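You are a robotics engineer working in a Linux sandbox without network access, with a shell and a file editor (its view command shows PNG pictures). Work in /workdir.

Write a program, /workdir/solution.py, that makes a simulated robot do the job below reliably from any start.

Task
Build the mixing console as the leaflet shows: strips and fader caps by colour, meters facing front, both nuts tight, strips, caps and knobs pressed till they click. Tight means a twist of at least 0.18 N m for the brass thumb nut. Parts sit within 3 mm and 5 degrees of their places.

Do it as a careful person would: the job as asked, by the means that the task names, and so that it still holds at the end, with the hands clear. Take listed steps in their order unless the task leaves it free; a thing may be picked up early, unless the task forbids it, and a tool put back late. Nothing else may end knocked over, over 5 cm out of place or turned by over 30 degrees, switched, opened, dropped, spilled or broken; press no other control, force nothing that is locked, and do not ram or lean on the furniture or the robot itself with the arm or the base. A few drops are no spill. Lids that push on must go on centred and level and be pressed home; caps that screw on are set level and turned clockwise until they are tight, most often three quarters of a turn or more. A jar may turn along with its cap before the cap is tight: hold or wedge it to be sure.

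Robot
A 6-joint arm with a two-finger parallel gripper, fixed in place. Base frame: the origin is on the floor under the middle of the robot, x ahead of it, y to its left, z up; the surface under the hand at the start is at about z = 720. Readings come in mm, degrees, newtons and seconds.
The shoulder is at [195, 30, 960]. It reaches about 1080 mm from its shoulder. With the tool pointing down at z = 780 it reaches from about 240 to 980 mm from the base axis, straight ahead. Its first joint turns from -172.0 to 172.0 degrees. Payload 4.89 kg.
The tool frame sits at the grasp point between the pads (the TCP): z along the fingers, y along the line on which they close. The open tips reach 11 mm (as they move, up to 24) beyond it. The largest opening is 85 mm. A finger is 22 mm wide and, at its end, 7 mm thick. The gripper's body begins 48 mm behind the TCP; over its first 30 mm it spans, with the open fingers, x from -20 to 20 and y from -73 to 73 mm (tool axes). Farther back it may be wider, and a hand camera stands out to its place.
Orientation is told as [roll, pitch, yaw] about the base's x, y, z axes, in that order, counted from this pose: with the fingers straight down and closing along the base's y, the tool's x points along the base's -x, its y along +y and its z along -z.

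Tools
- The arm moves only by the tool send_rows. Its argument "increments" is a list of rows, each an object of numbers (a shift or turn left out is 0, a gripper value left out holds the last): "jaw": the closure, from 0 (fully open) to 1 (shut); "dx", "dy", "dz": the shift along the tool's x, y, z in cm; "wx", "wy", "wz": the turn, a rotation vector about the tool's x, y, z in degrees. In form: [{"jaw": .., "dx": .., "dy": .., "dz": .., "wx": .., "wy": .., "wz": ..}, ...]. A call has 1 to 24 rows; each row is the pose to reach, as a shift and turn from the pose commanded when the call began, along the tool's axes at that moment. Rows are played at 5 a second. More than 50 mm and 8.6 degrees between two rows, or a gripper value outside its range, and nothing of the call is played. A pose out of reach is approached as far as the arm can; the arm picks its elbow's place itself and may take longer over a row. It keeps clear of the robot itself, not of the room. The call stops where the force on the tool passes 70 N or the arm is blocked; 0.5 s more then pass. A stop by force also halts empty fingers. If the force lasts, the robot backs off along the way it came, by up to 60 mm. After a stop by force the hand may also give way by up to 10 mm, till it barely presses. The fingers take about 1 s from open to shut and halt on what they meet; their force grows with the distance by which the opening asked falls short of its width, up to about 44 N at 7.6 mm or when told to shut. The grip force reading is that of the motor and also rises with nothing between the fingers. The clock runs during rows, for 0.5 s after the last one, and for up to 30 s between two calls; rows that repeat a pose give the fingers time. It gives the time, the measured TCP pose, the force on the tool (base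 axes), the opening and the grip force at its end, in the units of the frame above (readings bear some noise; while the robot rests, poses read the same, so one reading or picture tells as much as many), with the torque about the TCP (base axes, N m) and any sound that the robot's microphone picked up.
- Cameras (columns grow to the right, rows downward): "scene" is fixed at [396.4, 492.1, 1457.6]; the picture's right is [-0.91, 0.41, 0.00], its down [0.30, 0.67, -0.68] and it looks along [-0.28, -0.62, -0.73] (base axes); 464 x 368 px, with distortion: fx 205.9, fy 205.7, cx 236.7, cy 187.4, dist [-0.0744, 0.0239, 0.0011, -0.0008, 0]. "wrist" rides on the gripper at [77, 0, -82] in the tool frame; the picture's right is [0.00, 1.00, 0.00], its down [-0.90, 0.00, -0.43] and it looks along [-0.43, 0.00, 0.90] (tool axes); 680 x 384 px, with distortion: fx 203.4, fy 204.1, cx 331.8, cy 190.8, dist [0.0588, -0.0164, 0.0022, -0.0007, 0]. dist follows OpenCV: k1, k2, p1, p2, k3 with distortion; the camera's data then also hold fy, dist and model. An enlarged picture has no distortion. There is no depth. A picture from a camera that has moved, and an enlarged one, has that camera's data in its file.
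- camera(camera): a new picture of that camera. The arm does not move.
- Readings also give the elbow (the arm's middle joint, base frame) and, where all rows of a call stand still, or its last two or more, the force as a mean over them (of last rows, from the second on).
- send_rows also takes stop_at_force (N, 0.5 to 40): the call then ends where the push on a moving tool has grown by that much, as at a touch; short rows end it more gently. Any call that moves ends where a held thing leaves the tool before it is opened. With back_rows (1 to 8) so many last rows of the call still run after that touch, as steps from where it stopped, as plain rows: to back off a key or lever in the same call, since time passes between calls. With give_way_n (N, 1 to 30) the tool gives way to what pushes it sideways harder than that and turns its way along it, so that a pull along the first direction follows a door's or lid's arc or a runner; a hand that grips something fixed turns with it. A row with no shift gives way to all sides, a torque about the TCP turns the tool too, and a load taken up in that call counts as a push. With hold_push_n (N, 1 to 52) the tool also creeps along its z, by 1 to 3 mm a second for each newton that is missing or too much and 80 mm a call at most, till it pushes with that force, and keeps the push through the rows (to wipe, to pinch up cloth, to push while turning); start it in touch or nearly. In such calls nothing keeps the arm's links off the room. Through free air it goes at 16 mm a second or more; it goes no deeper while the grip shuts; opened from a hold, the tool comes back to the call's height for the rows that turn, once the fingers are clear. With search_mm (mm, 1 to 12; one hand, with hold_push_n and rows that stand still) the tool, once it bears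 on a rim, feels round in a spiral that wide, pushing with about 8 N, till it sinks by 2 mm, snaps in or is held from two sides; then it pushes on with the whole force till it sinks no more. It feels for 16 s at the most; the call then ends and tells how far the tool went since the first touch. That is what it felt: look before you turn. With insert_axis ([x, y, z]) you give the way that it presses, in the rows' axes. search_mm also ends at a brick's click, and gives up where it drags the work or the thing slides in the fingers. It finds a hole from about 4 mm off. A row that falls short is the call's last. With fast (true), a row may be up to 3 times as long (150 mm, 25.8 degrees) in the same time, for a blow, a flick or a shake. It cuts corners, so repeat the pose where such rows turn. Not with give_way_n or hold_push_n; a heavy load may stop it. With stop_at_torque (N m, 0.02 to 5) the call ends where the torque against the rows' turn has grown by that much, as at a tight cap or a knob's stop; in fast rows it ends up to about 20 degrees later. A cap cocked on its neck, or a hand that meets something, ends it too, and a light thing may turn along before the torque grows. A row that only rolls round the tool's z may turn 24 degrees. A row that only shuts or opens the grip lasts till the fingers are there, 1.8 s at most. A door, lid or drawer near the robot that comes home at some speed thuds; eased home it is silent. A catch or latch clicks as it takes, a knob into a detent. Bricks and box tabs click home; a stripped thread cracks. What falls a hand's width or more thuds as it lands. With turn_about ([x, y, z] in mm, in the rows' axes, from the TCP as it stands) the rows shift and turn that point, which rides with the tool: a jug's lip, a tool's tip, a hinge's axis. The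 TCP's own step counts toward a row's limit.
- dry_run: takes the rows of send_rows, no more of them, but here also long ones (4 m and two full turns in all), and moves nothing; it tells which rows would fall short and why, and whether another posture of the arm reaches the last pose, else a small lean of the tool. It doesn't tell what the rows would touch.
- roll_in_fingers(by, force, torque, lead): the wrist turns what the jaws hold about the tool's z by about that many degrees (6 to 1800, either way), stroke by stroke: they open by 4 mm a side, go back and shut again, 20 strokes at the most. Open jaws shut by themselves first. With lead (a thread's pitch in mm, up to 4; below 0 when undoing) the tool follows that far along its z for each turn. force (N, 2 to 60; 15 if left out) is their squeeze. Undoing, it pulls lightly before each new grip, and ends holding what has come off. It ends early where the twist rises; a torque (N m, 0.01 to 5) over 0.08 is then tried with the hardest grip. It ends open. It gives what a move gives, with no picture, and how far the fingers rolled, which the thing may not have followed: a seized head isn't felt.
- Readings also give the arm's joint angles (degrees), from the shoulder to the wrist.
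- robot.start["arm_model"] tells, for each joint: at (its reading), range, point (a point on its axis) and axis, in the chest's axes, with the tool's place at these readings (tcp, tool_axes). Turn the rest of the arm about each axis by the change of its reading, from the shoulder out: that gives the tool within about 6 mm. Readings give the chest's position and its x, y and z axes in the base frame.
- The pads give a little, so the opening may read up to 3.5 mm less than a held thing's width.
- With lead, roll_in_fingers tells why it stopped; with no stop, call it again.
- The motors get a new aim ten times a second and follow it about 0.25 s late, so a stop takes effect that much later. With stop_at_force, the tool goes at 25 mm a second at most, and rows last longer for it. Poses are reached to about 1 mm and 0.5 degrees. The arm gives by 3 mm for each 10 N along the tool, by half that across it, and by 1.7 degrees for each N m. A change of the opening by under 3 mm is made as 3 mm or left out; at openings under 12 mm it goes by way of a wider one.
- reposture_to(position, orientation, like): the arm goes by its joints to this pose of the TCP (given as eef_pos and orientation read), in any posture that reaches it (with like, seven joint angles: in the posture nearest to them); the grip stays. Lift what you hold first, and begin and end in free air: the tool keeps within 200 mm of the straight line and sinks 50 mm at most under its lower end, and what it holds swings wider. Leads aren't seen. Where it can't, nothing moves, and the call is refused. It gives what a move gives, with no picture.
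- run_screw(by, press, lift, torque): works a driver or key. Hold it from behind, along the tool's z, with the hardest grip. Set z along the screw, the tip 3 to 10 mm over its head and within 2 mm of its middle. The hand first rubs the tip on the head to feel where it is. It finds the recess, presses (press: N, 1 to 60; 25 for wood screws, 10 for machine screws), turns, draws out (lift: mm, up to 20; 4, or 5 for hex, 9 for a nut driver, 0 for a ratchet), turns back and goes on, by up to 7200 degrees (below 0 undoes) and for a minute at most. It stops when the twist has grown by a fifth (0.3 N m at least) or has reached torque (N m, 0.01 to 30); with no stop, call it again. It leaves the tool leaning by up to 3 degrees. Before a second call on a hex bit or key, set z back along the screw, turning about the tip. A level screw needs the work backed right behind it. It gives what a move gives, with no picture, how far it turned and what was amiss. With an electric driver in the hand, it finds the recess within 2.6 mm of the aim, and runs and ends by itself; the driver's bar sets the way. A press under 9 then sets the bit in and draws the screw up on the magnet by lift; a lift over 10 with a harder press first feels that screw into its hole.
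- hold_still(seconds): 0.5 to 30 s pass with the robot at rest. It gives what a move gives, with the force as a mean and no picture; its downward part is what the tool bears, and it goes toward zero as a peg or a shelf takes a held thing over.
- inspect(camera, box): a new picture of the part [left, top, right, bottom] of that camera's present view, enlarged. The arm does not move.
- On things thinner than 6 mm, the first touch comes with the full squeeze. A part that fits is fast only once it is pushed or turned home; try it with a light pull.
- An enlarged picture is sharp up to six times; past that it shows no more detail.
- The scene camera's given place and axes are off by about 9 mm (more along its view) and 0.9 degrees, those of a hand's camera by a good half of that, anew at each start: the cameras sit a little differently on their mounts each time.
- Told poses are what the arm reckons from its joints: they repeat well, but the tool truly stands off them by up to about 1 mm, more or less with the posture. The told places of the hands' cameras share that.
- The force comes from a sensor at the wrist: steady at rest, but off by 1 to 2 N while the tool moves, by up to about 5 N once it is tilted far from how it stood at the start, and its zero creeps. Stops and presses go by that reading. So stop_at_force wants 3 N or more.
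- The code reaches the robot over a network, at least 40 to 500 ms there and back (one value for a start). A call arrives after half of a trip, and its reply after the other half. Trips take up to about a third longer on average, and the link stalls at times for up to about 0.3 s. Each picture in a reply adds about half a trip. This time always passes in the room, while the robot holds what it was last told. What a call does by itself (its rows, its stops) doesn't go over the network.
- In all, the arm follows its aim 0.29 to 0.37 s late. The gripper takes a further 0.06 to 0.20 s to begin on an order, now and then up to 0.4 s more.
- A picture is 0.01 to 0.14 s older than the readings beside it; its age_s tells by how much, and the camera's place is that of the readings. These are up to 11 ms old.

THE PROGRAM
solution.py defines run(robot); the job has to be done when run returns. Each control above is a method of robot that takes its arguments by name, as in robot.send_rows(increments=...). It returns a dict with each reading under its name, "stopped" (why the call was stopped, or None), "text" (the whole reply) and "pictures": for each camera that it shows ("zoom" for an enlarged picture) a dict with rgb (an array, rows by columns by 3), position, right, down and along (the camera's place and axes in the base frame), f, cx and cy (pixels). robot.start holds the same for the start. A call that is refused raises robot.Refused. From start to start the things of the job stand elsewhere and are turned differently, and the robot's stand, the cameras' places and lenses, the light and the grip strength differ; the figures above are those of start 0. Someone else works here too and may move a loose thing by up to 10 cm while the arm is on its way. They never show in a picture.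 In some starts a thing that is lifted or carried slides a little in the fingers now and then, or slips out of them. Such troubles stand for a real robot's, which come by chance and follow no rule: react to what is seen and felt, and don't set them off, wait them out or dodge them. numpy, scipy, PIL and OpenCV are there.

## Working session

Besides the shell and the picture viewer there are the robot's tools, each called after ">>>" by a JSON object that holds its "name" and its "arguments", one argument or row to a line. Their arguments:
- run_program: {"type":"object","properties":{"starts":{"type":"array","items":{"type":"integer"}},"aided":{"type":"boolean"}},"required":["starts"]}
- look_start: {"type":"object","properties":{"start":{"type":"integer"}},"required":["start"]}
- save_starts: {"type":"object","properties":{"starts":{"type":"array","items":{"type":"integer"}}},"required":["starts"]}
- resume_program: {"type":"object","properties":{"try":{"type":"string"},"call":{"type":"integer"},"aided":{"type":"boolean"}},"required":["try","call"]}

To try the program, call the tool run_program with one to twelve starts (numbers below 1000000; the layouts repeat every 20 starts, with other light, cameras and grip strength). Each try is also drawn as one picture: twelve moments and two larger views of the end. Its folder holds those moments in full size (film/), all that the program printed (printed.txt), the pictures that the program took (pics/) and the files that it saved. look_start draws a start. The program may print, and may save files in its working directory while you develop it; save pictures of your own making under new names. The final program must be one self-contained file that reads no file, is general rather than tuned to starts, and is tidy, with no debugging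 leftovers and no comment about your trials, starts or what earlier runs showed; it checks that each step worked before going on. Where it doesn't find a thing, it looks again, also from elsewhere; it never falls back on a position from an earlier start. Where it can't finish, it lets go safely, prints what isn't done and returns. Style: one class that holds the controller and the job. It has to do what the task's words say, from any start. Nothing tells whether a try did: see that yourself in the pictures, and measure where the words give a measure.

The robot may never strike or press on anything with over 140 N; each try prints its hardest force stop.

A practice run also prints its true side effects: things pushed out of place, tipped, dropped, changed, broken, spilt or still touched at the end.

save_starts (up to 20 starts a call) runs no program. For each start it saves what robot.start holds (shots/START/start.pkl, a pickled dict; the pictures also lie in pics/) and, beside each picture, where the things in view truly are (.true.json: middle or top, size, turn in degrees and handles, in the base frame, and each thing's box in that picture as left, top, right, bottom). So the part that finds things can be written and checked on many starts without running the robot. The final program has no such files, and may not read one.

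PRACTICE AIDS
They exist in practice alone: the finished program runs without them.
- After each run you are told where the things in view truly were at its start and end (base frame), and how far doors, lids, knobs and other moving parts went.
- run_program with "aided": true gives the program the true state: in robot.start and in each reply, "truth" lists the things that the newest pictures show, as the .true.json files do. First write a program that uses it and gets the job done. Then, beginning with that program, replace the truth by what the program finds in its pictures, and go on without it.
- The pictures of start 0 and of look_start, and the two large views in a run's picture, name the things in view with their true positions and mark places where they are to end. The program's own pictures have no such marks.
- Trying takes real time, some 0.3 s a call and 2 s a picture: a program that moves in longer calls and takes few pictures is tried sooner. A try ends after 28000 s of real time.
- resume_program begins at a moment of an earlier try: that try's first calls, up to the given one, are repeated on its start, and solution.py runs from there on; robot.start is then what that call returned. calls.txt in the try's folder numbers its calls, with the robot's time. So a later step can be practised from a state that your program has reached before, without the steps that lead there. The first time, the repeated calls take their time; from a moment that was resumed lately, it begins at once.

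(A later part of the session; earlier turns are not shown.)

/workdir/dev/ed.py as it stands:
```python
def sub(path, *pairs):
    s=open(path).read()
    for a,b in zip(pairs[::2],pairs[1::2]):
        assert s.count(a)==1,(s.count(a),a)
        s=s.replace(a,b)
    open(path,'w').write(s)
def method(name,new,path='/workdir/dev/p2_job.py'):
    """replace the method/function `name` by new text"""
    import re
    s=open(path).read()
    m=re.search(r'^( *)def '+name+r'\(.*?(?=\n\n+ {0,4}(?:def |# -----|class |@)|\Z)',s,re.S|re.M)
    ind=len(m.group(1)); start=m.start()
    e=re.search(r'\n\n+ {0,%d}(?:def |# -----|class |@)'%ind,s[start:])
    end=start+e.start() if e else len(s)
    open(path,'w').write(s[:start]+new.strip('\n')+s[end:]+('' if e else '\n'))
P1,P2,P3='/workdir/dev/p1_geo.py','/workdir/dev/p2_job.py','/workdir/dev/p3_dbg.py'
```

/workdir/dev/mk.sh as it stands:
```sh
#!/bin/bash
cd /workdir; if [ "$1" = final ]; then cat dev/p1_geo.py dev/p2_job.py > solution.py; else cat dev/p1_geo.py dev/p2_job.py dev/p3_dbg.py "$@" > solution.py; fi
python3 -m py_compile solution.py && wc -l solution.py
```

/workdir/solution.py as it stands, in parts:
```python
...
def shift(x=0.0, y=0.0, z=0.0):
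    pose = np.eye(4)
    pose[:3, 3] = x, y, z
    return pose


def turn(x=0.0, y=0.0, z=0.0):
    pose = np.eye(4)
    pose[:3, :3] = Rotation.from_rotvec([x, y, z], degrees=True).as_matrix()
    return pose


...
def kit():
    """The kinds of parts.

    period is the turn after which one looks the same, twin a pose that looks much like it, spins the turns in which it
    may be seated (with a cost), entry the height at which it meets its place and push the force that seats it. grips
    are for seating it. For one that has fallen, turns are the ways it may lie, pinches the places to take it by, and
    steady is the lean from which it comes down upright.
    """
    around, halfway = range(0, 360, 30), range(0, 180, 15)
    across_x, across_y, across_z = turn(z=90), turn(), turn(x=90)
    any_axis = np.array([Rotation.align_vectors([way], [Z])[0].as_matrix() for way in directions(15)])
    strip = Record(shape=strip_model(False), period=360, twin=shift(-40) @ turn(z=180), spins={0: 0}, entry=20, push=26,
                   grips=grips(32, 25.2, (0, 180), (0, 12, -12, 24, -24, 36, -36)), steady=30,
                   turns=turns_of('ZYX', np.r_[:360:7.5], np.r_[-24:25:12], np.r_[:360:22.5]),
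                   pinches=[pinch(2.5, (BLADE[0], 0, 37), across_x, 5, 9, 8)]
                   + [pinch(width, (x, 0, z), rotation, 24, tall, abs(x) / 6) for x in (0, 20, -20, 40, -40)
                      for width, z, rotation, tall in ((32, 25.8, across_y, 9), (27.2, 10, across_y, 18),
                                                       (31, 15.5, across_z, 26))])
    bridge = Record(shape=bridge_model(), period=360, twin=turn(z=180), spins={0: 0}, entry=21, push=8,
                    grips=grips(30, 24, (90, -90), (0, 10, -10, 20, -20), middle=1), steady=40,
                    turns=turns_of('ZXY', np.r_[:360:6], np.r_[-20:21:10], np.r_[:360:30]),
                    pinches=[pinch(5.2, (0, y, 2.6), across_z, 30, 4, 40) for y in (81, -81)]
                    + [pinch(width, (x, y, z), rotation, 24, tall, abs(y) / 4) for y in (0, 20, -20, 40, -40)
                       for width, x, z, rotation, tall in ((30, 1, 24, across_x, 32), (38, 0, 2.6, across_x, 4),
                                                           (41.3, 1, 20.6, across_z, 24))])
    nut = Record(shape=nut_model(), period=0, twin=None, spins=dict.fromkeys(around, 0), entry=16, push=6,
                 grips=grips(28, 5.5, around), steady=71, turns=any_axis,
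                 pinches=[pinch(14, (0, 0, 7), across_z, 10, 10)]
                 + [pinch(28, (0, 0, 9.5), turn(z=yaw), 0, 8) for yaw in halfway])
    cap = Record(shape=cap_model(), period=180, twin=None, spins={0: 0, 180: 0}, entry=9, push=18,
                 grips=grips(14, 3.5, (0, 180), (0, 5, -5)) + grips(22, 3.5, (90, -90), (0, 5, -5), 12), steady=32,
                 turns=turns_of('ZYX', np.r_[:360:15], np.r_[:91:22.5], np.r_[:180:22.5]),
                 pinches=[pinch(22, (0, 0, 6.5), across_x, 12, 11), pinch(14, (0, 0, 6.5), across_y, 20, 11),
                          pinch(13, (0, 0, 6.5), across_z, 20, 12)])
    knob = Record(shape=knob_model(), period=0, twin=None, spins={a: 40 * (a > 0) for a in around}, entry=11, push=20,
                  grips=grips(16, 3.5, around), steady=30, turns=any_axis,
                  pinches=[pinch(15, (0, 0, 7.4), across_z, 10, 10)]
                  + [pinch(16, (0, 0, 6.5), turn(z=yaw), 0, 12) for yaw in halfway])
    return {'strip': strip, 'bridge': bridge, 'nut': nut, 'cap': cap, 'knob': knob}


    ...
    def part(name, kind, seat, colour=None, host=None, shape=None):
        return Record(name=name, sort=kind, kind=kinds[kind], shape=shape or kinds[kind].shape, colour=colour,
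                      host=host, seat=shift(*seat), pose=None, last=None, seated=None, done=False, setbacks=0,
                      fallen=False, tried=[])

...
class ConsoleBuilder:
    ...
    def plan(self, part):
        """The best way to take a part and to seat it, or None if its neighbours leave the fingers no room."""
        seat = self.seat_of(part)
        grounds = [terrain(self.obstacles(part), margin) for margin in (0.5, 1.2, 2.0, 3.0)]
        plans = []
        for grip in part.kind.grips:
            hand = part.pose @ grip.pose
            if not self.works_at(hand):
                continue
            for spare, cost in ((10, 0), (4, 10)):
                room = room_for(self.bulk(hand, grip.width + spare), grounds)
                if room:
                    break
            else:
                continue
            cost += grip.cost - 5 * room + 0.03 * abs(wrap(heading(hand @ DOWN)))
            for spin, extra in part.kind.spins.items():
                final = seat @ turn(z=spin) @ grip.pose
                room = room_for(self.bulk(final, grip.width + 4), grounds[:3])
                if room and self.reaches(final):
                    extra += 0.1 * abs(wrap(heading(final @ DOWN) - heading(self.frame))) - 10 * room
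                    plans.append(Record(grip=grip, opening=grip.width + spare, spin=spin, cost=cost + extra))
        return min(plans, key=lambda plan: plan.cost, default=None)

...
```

>>> {"name": "run_program", "arguments": {
  "starts": [98,96,31,100,30,33],
  "aided": true
}}

```text
start 98: the program ran to its end; ended at 1050 s after 386 calls; force stops 0; side effects: none; picture: runs/029_start98/film.png
truly, at the start (base frame, mm): meter bridge middle [797.0, -508.0, 769.0], turned -90.0 degrees; red channel strip middle [687.0, 65.0, 770.0], turned -90.0 degrees; yellow channel strip middle [699.0, -35.0, 770.0], turned -90.0 degrees; green channel strip middle [687.0, 165.0, 770.0], turned -90.0 degrees; blue channel strip middle [699.0, 15.0, 770.0], turned -90.0 degrees; white main strip middle [687.0, 115.0, 769.0], turned -90.0 degrees; brass thumb nut middle [732.0, -445.0, 755.0], turned -90.0 degrees; brass thumb nut middle [732.0, -515.0, 755.0], turned -90.0 degrees; red fader cap middle [615.0, -505.0, 754.0], turned -102.0 degrees; yellow fader cap middle [615.0, -405.0, 754.0], turned -96.0 degrees; green fader cap middle [615.0, -605.0, 754.0], turned -90.0 degrees; blue fader cap middle [615.0, -455.0, 754.0], turned -84.0 degrees; white fader cap middle [615.0, -555.0, 754.0], turned -78.0 degrees; gain knob middle [675.0, -410.0, 755.0], turned -90.0 degrees; gain knob middle [675.0, -460.0, 755.0], turned -40.0 degrees; gain knob middle [675.0, -510.0, 755.0], turned 10.0 degrees
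truly, at the end (base frame, mm): meter bridge middle [747.0, -220.0, 807.0], turned -89.0 degrees; red channel strip middle [673.0, -128.0, 784.0], turned -90.0 degrees; yellow channel strip middle [673.0, -174.0, 784.0], turned -90.0 degrees; green channel strip middle [673.0, -220.0, 784.0], turned -90.0 degrees; blue channel strip middle [673.0, -266.0, 784.0], turned -90.0 degrees; white main strip middle [673.0, -312.0, 783.0], turned -90.0 degrees; brass thumb nut middle [750.0, -112.0, 799.0], turned -110.0 degrees; brass thumb nut middle [750.0, -328.0, 799.0], turned -135.0 degrees; red fader cap middle [636.0, -128.0, 802.0], turned -90.0 degrees; yellow fader cap middle [636.0, -174.0, 802.0], turned -90.0 degrees; green fader cap middle [636.0, -220.0, 802.0], turned -90.0 degrees; blue fader cap middle [636.0, -266.0, 802.0], turned -90.0 degrees; white fader cap middle [636.0, -312.0, 802.0], turned -90.0 degrees; gain knob middle [706.0, -266.0, 803.0], turned -90.0 degrees; gain knob middle [706.0, -174.0, 803.0], turned -90.0 degrees; gain knob middle [706.0, -128.0, 803.0], turned -90.0 degrees
c177 right nut: it slipped out of the fingers
c386 the console is built
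clock 1049.6 calls 386 cpu 33 real 593

start 96: the program ran to its end; ended at 840 s after 347 calls; force stops 0; side effects: none; picture: runs/029_start96/film.png
truly, at the start (base frame, mm): meter bridge middle [747.0, -508.0, 769.0], turned -90.0 degrees; red channel strip middle [637.0, 65.0, 770.0], turned -90.0 degrees; yellow channel strip middle [649.0, -35.0, 770.0], turned -90.0 degrees; green channel strip middle [637.0, 165.0, 770.0], turned -90.0 degrees; blue channel strip middle [649.0, 15.0, 770.0], turned -90.0 degrees; white main strip middle [637.0, 115.0, 769.0], turned -90.0 degrees; brass thumb nut middle [682.0, -445.0, 755.0], turned -90.0 degrees; brass thumb nut middle [682.0, -515.0, 755.0], turned -90.0 degrees; red fader cap middle [565.0, -505.0, 754.0], turned -102.0 degrees; yellow fader cap middle [565.0, -405.0, 754.0], turned -96.0 degrees; green fader cap middle [565.0, -605.0, 754.0], turned -90.0 degrees; blue fader cap middle [565.0, -455.0, 754.0], turned -84.0 degrees; white fader cap middle [565.0, -555.0, 754.0], turned -78.0 degrees; gain knob middle [625.0, -410.0, 755.0], turned -90.0 degrees; gain knob middle [625.0, -460.0, 755.0], turned -40.0 degrees; gain knob middle [625.0, -510.0, 755.0], turned 10.0 degrees
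truly, at the end (base frame, mm): meter bridge middle [697.0, -219.0, 807.0], turned -90.0 degrees; red channel strip middle [622.0, -128.0, 784.0], turned -90.0 degrees; yellow channel strip middle [623.0, -174.0, 784.0], turned -90.0 degrees; green channel strip middle [623.0, -220.0, 784.0], turned -90.0 degrees; blue channel strip middle [623.0, -266.0, 784.0], turned -90.0 degrees; white main strip middle [623.0, -312.0, 783.0], turned -90.0 degrees; brass thumb nut middle [700.0, -328.0, 799.0], turned -109.0 degrees; brass thumb nut middle [699.0, -112.0, 799.0], turned -110.0 degrees; red fader cap middle [585.0, -128.0, 802.0], turned -90.0 degrees; yellow fader cap middle [586.0, -174.0, 802.0], turned -90.0 degrees; green fader cap middle [586.0, -220.0, 802.0], turned -90.0 degrees; blue fader cap middle [586.0, -266.0, 802.0], turned -90.0 degrees; white fader cap middle [586.0, -312.0, 802.0], turned -90.0 degrees; gain knob middle [656.0, -266.0, 803.0], turned -89.0 degrees; gain knob middle [656.0, -220.0, 803.0], turned -90.0 degrees; gain knob middle [655.0, -128.0, 803.0], turned -90.0 degrees
c347 the console is built
clock 840.3 calls 347 cpu 24 real 518

start 31: the program ran to its end; ended at 873 s after 339 calls; force stops 0; side effects: none; picture: runs/029_start31/film.png
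truly, at the start (base frame, mm): meter bridge middle [797.0, -508.0, 769.0], turned -90.0 degrees; red channel strip middle [687.0, 65.0, 770.0], turned -90.0 degrees; yellow channel strip middle [699.0, -35.0, 770.0], turned -90.0 degrees; green channel strip middle [687.0, 165.0, 770.0], turned -90.0 degrees; blue channel strip middle [699.0, 15.0, 770.0], turned -90.0 degrees; white main strip middle [687.0, 115.0, 769.0], turned -90.0 degrees; brass thumb nut middle [732.0, -445.0, 755.0], turned -90.0 degrees; brass thumb nut middle [732.0, -515.0, 755.0], turned -90.0 degrees; red fader cap middle [615.0, -505.0, 754.0], turned -102.0 degrees; yellow fader cap middle [615.0, -405.0, 754.0], turned -96.0 degrees; green fader cap middle [615.0, -605.0, 754.0], turned -90.0 degrees; blue fader cap middle [615.0, -455.0, 754.0], turned -84.0 degrees; white fader cap middle [615.0, -555.0, 754.0], turned -78.0 degrees; gain knob middle [675.0, -410.0, 755.0], turned -90.0 degrees; gain knob middle [675.0, -460.0, 755.0], turned -40.0 degrees; gain knob middle [675.0, -510.0, 755.0], turned 10.0 degrees
truly, at the end (base frame, mm): meter bridge middle [748.0, -220.0, 807.0], turned -90.0 degrees; red channel strip middle [673.0, -128.0, 784.0], turned -90.0 degrees; yellow channel strip middle [673.0, -174.0, 784.0], turned -90.0 degrees; green channel strip middle [674.0, -220.0, 784.0], turned -90.0 degrees; blue channel strip middle [674.0, -266.0, 784.0], turned -90.0 degrees; white main strip middle [674.0, -312.0, 783.0], turned -90.0 degrees; brass thumb nut middle [750.0, -112.0, 799.0], turned -115.0 degrees; brass thumb nut middle [751.0, -328.0, 799.0], turned -117.0 degrees; red fader cap middle [636.0, -128.0, 802.0], turned -90.0 degrees; yellow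 fader cap middle [636.0, -174.0, 802.0], turned -90.0 degrees; green fader cap middle [637.0, -220.0, 802.0], turned -90.0 degrees; blue fader cap middle [637.0, -266.0, 802.0], turned -90.0 degrees; white fader cap middle [637.0, -312.0, 802.0], turned -90.0 degrees; gain knob middle [707.0, -220.0, 803.0], turned -89.0 degrees; gain knob middle [706.0, -128.0, 803.0], turned -90.0 degrees; gain knob middle [706.0, -174.0, 803.0], turned -90.0 degrees
c339 the console is built
clock 873.0 calls 339 cpu 25 real 530

start 100: the program ran to its end; ended at 897 s after 355 calls; force stops 0; side effects: none; picture: runs/029_start100/film.png
truly, at the start (base frame, mm): meter bridge middle [747.0, -458.0, 769.0], turned -90.0 degrees; red channel strip middle [637.0, 115.0, 770.0], turned -90.0 degrees; yellow channel strip middle [649.0, 15.0, 770.0], turned -90.0 degrees; green channel strip middle [637.0, 215.0, 770.0], turned -90.0 degrees; blue channel strip middle [649.0, 65.0, 770.0], turned -90.0 degrees; white main strip middle [637.0, 165.0, 769.0], turned -90.0 degrees; brass thumb nut middle [682.0, -395.0, 755.0], turned -90.0 degrees; brass thumb nut middle [682.0, -465.0, 755.0], turned -90.0 degrees; red fader cap middle [565.0, -455.0, 754.0], turned -102.0 degrees; yellow fader cap middle [565.0, -355.0, 754.0], turned -96.0 degrees; green fader cap middle [565.0, -555.0, 754.0], turned -90.0 degrees; blue fader cap middle [565.0, -405.0, 754.0], turned -84.0 degrees; white fader cap middle [565.0, -505.0, 754.0], turned -78.0 degrees; gain knob middle [625.0, -360.0, 755.0], turned -90.0 degrees; gain knob middle [625.0, -410.0, 755.0], turned -40.0 degrees; gain knob middle [625.0, -460.0, 755.0], turned 10.0 degrees
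truly, at the end (base frame, mm): meter bridge middle [698.0, -171.0, 807.0], turned -90.0 degrees; red channel strip middle [623.0, -78.0, 784.0], turned -90.0 degrees; yellow channel strip middle [623.0, -124.0, 784.0], turned -90.0 degrees; green channel strip middle [623.0, -170.0, 784.0], turned -90.0 degrees; blue channel strip middle [623.0, -216.0, 784.0], turned -90.0 degrees; white main strip middle [623.0, -262.0, 783.0], turned -90.0 degrees; brass thumb nut middle [700.0, -62.0, 799.0], turned -114.0 degrees; brass thumb nut middle [700.0, -278.0, 799.0], turned -116.0 degrees; red fader cap middle [586.0, -78.0, 802.0], turned -90.0 degrees; yellow fader cap middle [586.0, -124.0, 802.0], turned -91.0 degrees; green fader cap middle [586.0, -170.0, 802.0], turned -90.0 degrees; blue fader cap middle [586.0, -216.0, 802.0], turned -90.0 degrees; white fader cap middle [586.0, -262.0, 802.0], turned -90.0 degrees; gain knob middle [656.0, -216.0, 803.0], turned -90.0 degrees; gain knob middle [656.0, -170.0, 803.0], turned -90.0 degrees; gain knob middle [656.0, -78.0, 803.0], turned -90.0 degrees
c355 the console is built
clock 897.0 calls 355 cpu 26 real 546

start 30: the program ran to its end; ended at 1008 s after 385 calls; force stops 0; side effects: none; picture: runs/029_start30/film.png
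truly, at the start (base frame, mm): meter bridge middle [797.0, -458.0, 769.0], turned -90.0 degrees; red channel strip middle [687.0, 115.0, 770.0], turned -90.0 degrees; yellow channel strip middle [699.0, 15.0, 770.0], turned -90.0 degrees; green channel strip middle [687.0, 215.0, 770.0], turned -90.0 degrees; blue channel strip middle [699.0, 65.0, 770.0], turned -90.0 degrees; white main strip middle [687.0, 165.0, 769.0], turned -90.0 degrees; brass thumb nut middle [732.0, -395.0, 755.0], turned -90.0 degrees; brass thumb nut middle [732.0, -465.0, 755.0], turned -90.0 degrees; red fader cap middle [615.0, -455.0, 754.0], turned -102.0 degrees; yellow fader cap middle [615.0, -355.0, 754.0], turned -96.0 degrees; green fader cap middle [615.0, -555.0, 754.0], turned -90.0 degrees; blue fader cap middle [615.0, -405.0, 754.0], turned -84.0 degrees; white fader cap middle [615.0, -505.0, 754.0], turned -78.0 degrees; gain knob middle [675.0, -360.0, 755.0], turned -90.0 degrees; gain knob middle [675.0, -410.0, 755.0], turned -40.0 degrees; gain knob middle [675.0, -460.0, 755.0], turned 10.0 degrees
truly, at the end (base frame, mm): meter bridge middle [748.0, -169.0, 807.0], turned -90.0 degrees; red channel strip middle [673.0, -78.0, 784.0], turned -90.0 degrees; yellow channel strip middle [673.0, -124.0, 784.0], turned -90.0 degrees; green channel strip middle [673.0, -170.0, 784.0], turned -90.0 degrees; blue channel strip middle [673.0, -216.0, 784.0], turned -90.0 degrees; white main strip middle [673.0, -262.0, 783.0], turned -90.0 degrees; brass thumb nut middle [750.0, -62.0, 799.0], turned -116.0 degrees; brass thumb nut middle [750.0, -278.0, 799.0], turned -117.0 degrees; red fader cap middle [636.0, -78.0, 802.0], turned -90.0 degrees; yellow fader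 cap middle [636.0, -124.0, 802.0], turned -90.0 degrees; green fader cap middle [636.0, -170.0, 802.0], turned -90.0 degrees; blue fader cap middle [636.0, -216.0, 802.0], turned -90.0 degrees; white fader cap middle [636.0, -263.0, 802.0], turned -90.0 degrees; gain knob middle [706.0, -216.0, 803.0], turned -89.0 degrees; gain knob middle [706.0, -171.0, 803.0], turned -90.0 degrees; gain knob middle [706.0, -78.0, 803.0], turned -90.0 degrees
c100 white strip: it slipped out of the fingers
c385 the console is built
clock 1008.2 calls 385 cpu 65 real 611

start 33: the program ran to its end; ended at 997 s after 378 calls; force stops 0; side effects: none; picture: runs/029_start33/film.png
truly, at the start (base frame, mm): meter bridge middle [597.0, -558.0, 769.0], turned -90.0 degrees; red channel strip middle [487.0, 15.0, 770.0], turned -90.0 degrees; yellow channel strip middle [499.0, -85.0, 770.0], turned -90.0 degrees; green channel strip middle [487.0, 115.0, 770.0], turned -90.0 degrees; blue channel strip middle [499.0, -35.0, 770.0], turned -90.0 degrees; white main strip middle [487.0, 65.0, 769.0], turned -90.0 degrees; brass thumb nut middle [532.0, -495.0, 755.0], turned -90.0 degrees; brass thumb nut middle [532.0, -565.0, 755.0], turned -90.0 degrees; red fader cap middle [415.0, -555.0, 754.0], turned -102.0 degrees; yellow fader cap middle [415.0, -455.0, 754.0], turned -96.0 degrees; green fader cap middle [415.0, -655.0, 754.0], turned -90.0 degrees; blue fader cap middle [415.0, -505.0, 754.0], turned -84.0 degrees; white fader cap middle [415.0, -605.0, 754.0], turned -78.0 degrees; gain knob middle [475.0, -460.0, 755.0], turned -90.0 degrees; gain knob middle [475.0, -510.0, 755.0], turned -40.0 degrees; gain knob middle [475.0, -560.0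, 755.0], turned 10.0 degrees
truly, at the end (base frame, mm): meter bridge middle [547.0, -270.0, 807.0], turned -90.0 degrees; red channel strip middle [473.0, -178.0, 784.0], turned -90.0 degrees; yellow channel strip middle [473.0, -224.0, 784.0], turned -90.0 degrees; green channel strip middle [473.0, -270.0, 784.0], turned -90.0 degrees; blue channel strip middle [473.0, -316.0, 784.0], turned -90.0 degrees; white main strip middle [473.0, -362.0, 783.0], turned -90.0 degrees; brass thumb nut middle [550.0, -378.0, 799.0], turned -110.0 degrees; brass thumb nut middle [550.0, -162.0, 799.0], turned -120.0 degrees; red fader cap middle [436.0, -178.0, 802.0], turned -90.0 degrees; yellow fader cap middle [436.0, -224.0, 802.0], turned -90.0 degrees; green fader cap middle [436.0, -270.0, 802.0], turned -90.0 degrees; blue fader cap middle [436.0, -316.0, 802.0], turned -89.0 degrees; white fader cap middle [436.0, -362.0, 802.0], turned -89.0 degrees; gain knob middle [506.0, -316.0, 803.0], turned -89.0 degrees; gain knob middle [506.0, -270.0, 803.0], turned -91.0 degrees; gain knob middle [506.0, -178.0, 803.0], turned -89.0 degrees
c79 red strip: it slipped out of the fingers
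c378 the console is built
clock 997.4 calls 378 cpu 64 real 613
```

```bash
cd /workdir; python3 /tmp/tk.py knob 029; python3 /tmp/tk.py "fader cap" 029 | tail -32; grep -h "ENTER" runs/029*/log.txt | grep -v "True (False,)" | cut -c1-160
```

```text
1.39 start96 knob of the blue str [-0.9   0.56] [-0.35  0.07  0.21] [-0.16  0.24] [-0.22  0.  ] [0.  0.4 0.3]
1.32 start98 knob of the blue str [-0.06  0.31] [-0.57  0.22  0.13] [0.05 0.24] [ 0.43 -0.14] [ 0.  -0.1  0. ]
1.14 start96 knob of the yellow s [-0.45  0.54] [-0.28  0.12  0.22] [-0.07 -0.07] [0.16 0.  ] [0.1 0.4 0.3]
1.07 start30 knob of the green st [-0.22 -0.07] [-0.46  0.1   0.21] [-0.33 -0.1 ] [0.   0.09] [-0.1  0.2  0.6]
1.06 start100 knob of the green st [ 0.03 -0.03] [-0.63 -0.32  0.06] [-0.1   0.12] [ 0.18 -0.15] [-0.2  0.2  0.2]
1.04 start33 knob of the green st [0.15 0.11] [-0.09  0.13  0.17] [-0.09  0.22] [-0.25  0.  ] [-0.2  0.   0.4]
0.99 start98 knob of the yellow s [ 0.08 -0.08] [-0.31  0.22  0.21] [-0.03  0.06] [0.23 0.04] [0.  0.1 0.4]
0.97 start33 knob of the blue str [-0.12 -0.23] [-0.77  0.33  0.12] [-0.05  0.3 ] [-0.25 -0.33] [0.  0.1 1.4]
0.93 start31 knob of the blue str [-0.25  0.33] [0.18 0.74 0.18] [0.04 0.16] [ 0.43 -0.62] [-0.2 -0.1  0.5]
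0.92 start96 knob of the red stri [-0.19  0.22] [-0.3   0.17  0.21] [ 0.04 -0.02] [ 0.06 -0.23] [-0.1  0.1  0.6]
0.9 start31 knob of the green st [0.2  0.38] [-0.29  0.55  0.13] [0.02 0.19] [ 0.05 -0.25] [-0.1  0.   0.6]
0.9 start96 knob of the green st [0.2 0.4] [-0.72  0.3   0.1 ] [-0.15  0.18] [-0.13 -0.19] [-0.1  0.4  0.6]
0.88 start98 knob of the green st [-0.07  0.17] [-0.88  0.41  0.14] [0.05 0.27] [-0.06 -0.11] [-0.1  0.   0.1]
0.85 start30 knob of the blue str [-0.39 -0.02] [-0.9   0.23  0.04] [-0.28  0.28] [-0.13 -0.34] [-0.1  0.2  0.1]
0.79 start100 knob of the blue str [-0.38  0.17] [-0.66 -0.24  0.01] [-0.16  0.27] [ 0.05 -0.34] [-0.1  0.  -0.2]
0.78 start30 knob of the red stri [-0.1  -0.02] [-0.24  0.28  0.15] [-0.19 -0.29] [-0.05 -0.16] [-0.3 -0.2  0.1]
0.78 start33 knob of the red stri [-0.2   0.11] [-0.81 -0.   -0.06] [-0.03  0.07] [-0.34 -0.24] [-0.2  0.1  2.4]
0.77 start31 knob of the red stri [-0.25  0.46] [-0.04  0.56  0.01] [ 0.06 -0.19] [-0.08 -0.26] [-0.4  0.1  0.4]
0.74 start100 knob of the yellow s [-0.01  0.03] [-0.76 -0.42  0.1 ] [-0.1  -0.11] [-0.02  0.28] [-0.1 -0.1 -0.5]
0.74 start33 knob of the yellow s [-0.58  0.06] [-0.32 -0.22  0.18] [-0.06  0.  ] [-0.24  0.26] [-0.3  0.   0.2]
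0.74 start98 knob of the red stri [-0.25  0.2 ] [-0.27  0.22  0.13] [0.02 0.  ] [0.06 0.28] [-0.4  0.  -0.4]
0.59 start31 knob of the yellow s [-0.88 -0.11] [-0.23  0.55  0.14] [ 0.02 -0.15] [-0.11 -0.15] [-0.1  0.4  1.1]
0.56 start30 knob of the yellow s [-0.18  0.15] [-0.72  0.15  0.11] [-0.22 -0.14] [-0.35  0.16] [-0.2 -0.2  0.8]
0.51 start100 knob of the red stri [ 0.11 -0.26] [-0.5  -0.55  0.11] [-0.11 -0.27] [-0.2   0.14] [0.  0.1 1.6]
[-0.03 -0.09] [0.21 0.22] off [-0.2   0.14] [0.29 0.22]
2.45 start30 blue fader cap [ 0.43 -0.47] [0.46 0.86 0.38] [-0.11 -0.02] [0.15 0.37] [ 0.  -0.4  0. ]
1.3 start30 green fader cap [-0.03  0.16] [0.32 0.67 0.3 ] [-0.19  0.04] [-0.35  0.22] [ 0.  -0.1  0. ]
1.28 start30 red fader cap [-0.68 -0.  ] [-0.81  0.31  0.03] [-0.16 -0.24] [-0.02  0.28] [ 0.1 -0.2  0. ]
1.16 start98 yellow fader cap [-0.01 -0.24] [-0.56  0.55  0.14] [-0.1   0.03] [0.01 0.22] [-0.1  0.  -0.1]
1.04 start98 green fader cap [-0.24 -0.05] [0.01 0.41 0.28] [-0.02  0.03] [-0.25  0.3 ] [0.  0.1 0. ]
0.97 start96 green fader cap [-0.12  0.24] [-0.69  0.27  0.14] [-0.15 -0.01] [0.15 0.23] [ 0.1 -0.1  0.3]
0.93 start30 white fader cap [-0.47  0.14] [0.09 0.26 0.2 ] [-0.13 -0.08] [-0.24  0.41] [ 0.  -0.1  0.3]
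0.91 start33 yellow fader cap [0.1  0.11] [-0.36  0.38  0.23] [-0.11 -0.09] [-0.08  0.25] [ 0.1 -0.4  0.1]
0.91 start96 yellow fader cap [ 0.44 -0.17] [0.31 0.35 0.18] [-0.15 -0.02] [-0.28  0.04] [0.2 0.2 0.2]
0.89 start31 blue fader cap [0.05 0.37] [-0.35  0.37  0.15] [-0.03  0.  ] [0.05 0.11] [ 0.  -0.4 -0.2]
0.88 start31 red fader cap [0.17 0.34] [-0.2   0.46  0.16] [-0.1  -0.26] [-0.08  0.16] [-0.1  0.   0.2]
0.88 start96 blue fader cap [ 0.21 -0.03] [0.38 0.28 0.23] [-0.12  0.01] [0.27 0.13] [-0.3  0.4  0.4]
0.86 start33 blue fader cap [-0.04 -0.26] [-0.71  0.52  0.14] [-0.1   0.01] [-0.08 -0.21] [ 0.  -0.1  0.6]
0.83 start98 blue fader cap [-0.51 -0.01] [-0.27  0.2   0.21] [-0.03  0.08] [0.17 0.22] [ 0.  -0.3 -0.1]
0.81 start33 red fader cap [-0.35  0.16] [-0.17  0.06  0.18] [-0.06 -0.12] [0.11 0.13] [-0.1 -0.5  0. ]
0.78 start33 green fader cap [-0.01  0.26] [-0.26  0.3   0.24] [-0.04 -0.02] [ 0.11 -0.01] [ 0.2 -0.1  0. ]
0.69 start100 green fader cap [-0.21  0.25] [-0.24 -0.3   0.12] [-0.12  0.  ] [-0.04  0.29] [-0.3  0.   0.3]
0.68 start100 blue fader cap [-0.04  0.37] [ 0.36 -0.49  0.26] [-0.11  0.07] [-0.03 -0.1 ] [-0.1  0.3 -0.5]
0.68 start96 white fader cap [ 0.16 -0.03] [-0.38 -0.07  0.22] [-0.12  0.1 ] [-0.17  0.42] [ 0.  -0.3  0.3]
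0.66 start30 yellow fader cap [-0.12  0.21] [-0.2   0.61  0.19] [-0.22 -0.18] [-0.01  0.04] [ 0.   0.1 -0.2]
0.64 start31 yellow fader cap [-0.52  0.02] [-0.48  0.18  0.14] [-0.06 -0.19] [0.14 0.42] [0.1 0.  0.2]
0.63 start31 white fader cap [-0.12  0.13] [-0.16  0.92  0.18] [ 0.02 -0.09] [ 0.22 -0.14] [ 0.  -0.1  0.3]
0.58 start98 white fader cap [-0.32 -0.13] [-0.59  0.82  0.09] [ 0.08 -0.01] [ 0.41 -0.13] [0.2 0.  0. ]
0.52 start31 green fader cap [-0.62 -0.14] [-0.4   0.54  0.17] [ 0.02 -0.13] [0.05 0.31] [ 0.  -0.1  0. ]
0.52 start98 red fader cap [0.14 0.22] [-0.72  0.48  0.09] [-0.12  0.  ] [0.11 0.01] [-0.2 -0.4  0.1]
0.51 start100 yellow fader cap [-0.23  0.16] [ 0.46 -0.49  0.2 ] [-0.14 -0.17] [-0.45  0.22] [-0.1  0.3 -0.6]
0.49 start100 white fader cap [-0.2   0.12] [-0.79 -0.3   0.14] [-0.12  0.1 ] [-0.05  0.26] [ 0.2  0.  -0.2]
0.41 start33 white fader cap [0.01 0.33] [-0.21  0.1   0.16] [-0.06  0.11] [0.21 0.02] [ 0.2 -0.1  0.4]
0.32 start100 red fader cap [ 0.03 -0.13] [ 0.02 -0.32  0.23] [-0.19 -0.25] [-0.11  0.2 ] [-0.1  0.  -0.3]
0.23 start96 red fader cap [-0.05  0.17] [-0.75  0.12  0.11] [-0.09 -0.07] [-0.09  0.23] [-0.2 -0.2  0.1]
[-0.01  0.16] [0.19 0.17] off [-0.1   0.07] [0.27 0.2 ]
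[ 262.4 c165] ENTER left nut False (False,) height 14.56 off [  0.22   0.02 -14.56  -0.08   0.12  -0.11]
[ 269.2 c170] ENTER left nut True (True,) height 6.36 off [ 0.37  0.27 -6.36 -0.06  0.05 -0.1 ]
[ 120.6 c81] ENTER red strip False (False,) height 17.36 off [  0.01   0.2  -17.35  -0.05   0.1   -0.01]
[ 130.5 c87] ENTER red strip True (True,) height 1.1 off [-0.06  0.15 -1.1   0.18  0.2  -0.02]
[ 546.2 c209] ENTER left nut False (False,) height 15.3 off [ -0.61  -0.11 -15.3    0.02  -0.09   0.26]
[ 553.5 c214] ENTER left nut True (True,) height 6.46 off [ 0.32  0.22 -6.46  0.15  0.21 -0.28]
[ 138.1 c100] ENTER white strip False (False,) height 16.84 off [ -0.68   0.08 -16.84  -0.1    0.04   0.05]
[ 146.9 c106] ENTER white strip True (True,) height 0.99 off [-0.34 -0.01 -0.99  0.21  0.24  0.01]
[ 102.9 c65] ENTER blue strip False (False,) height 17.13 off [ -0.51  -0.11 -17.13   0.1   -0.04  -0.32]
[ 112.2 c70] ENTER blue strip True (True,) height 1.63 off [ 0.02  0.06 -1.63  0.11 -0.03  0.27]
```

View /workdir/runs/029_start98/film.png

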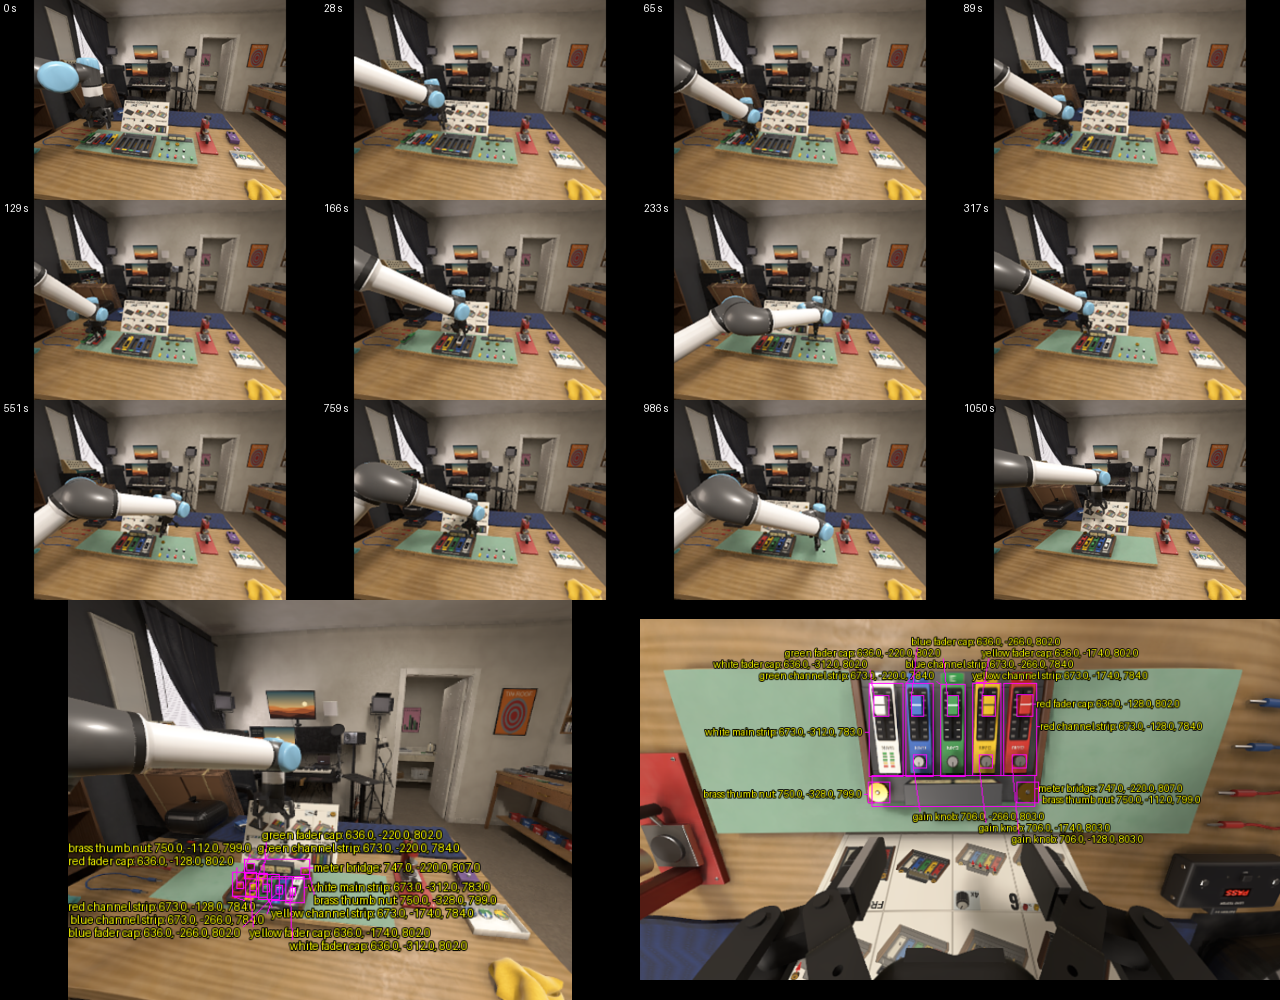

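```bash
cd /workdir; cat > /tmp/e.py <<'EOF'
import sys; sys.path.insert(0,'/workdir/dev')
from ed import *
sub(P2,
'''    period is the turn after which one looks the same, twin a pose that looks much like it, spins the turns in which it
    may be seated (with a cost), entry the height at which it meets its place and push the force that seats it. grips
    are for seating it. For one that has fallen, turns are the ways it may lie, pinches the places to take it by, and
    steady is the lean from which it comes down upright.
''','''    period is the turn after which its outline looks the same, twin a pose that looks much like it, spins the turns in
    which it may be seated, entry the height at which it meets its place and push the force that seats it. grips are
    for seating it. For one that has fallen, turns are the ways it may lie, pinches the places to take it by, and
    steady is the lean from which it comes down upright.
''',
'twin=shift(-40) @ turn(z=180), spins={0: 0}','twin=shift(-40) @ turn(z=180), spins=[0]',
'twin=turn(z=180), spins={0: 0}','twin=turn(z=180), spins=[0]',
'spins=dict.fromkeys(around, 0)','spins=around',
'spins={0: 0, 180: 0}','spins=[0, 180]',
'spins={a: 40 * (a > 0) for a in around}','spins=[0]',
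'''            for spin, extra in part.kind.spins.items():
''','''            for spin in part.kind.spins:
''',
'''                    extra += 0.1 * abs''','''                    extra = 0.1 * abs''')
EOF
python3 /tmp/e.py; dev/mk.sh final; awk 'length>120{print FILENAME": "FNR}' solution.py; python3 -m pyflakes solution.py 2>&1 | head; grep -c "^class " solution.py; grep -n "truth\|open(\|pickle\|dbg\|TODO" solution.py; cp solution.py dev/solution_run030.py
```

```text
1632 solution.py
python3.13: No module named pyflakes
1
```

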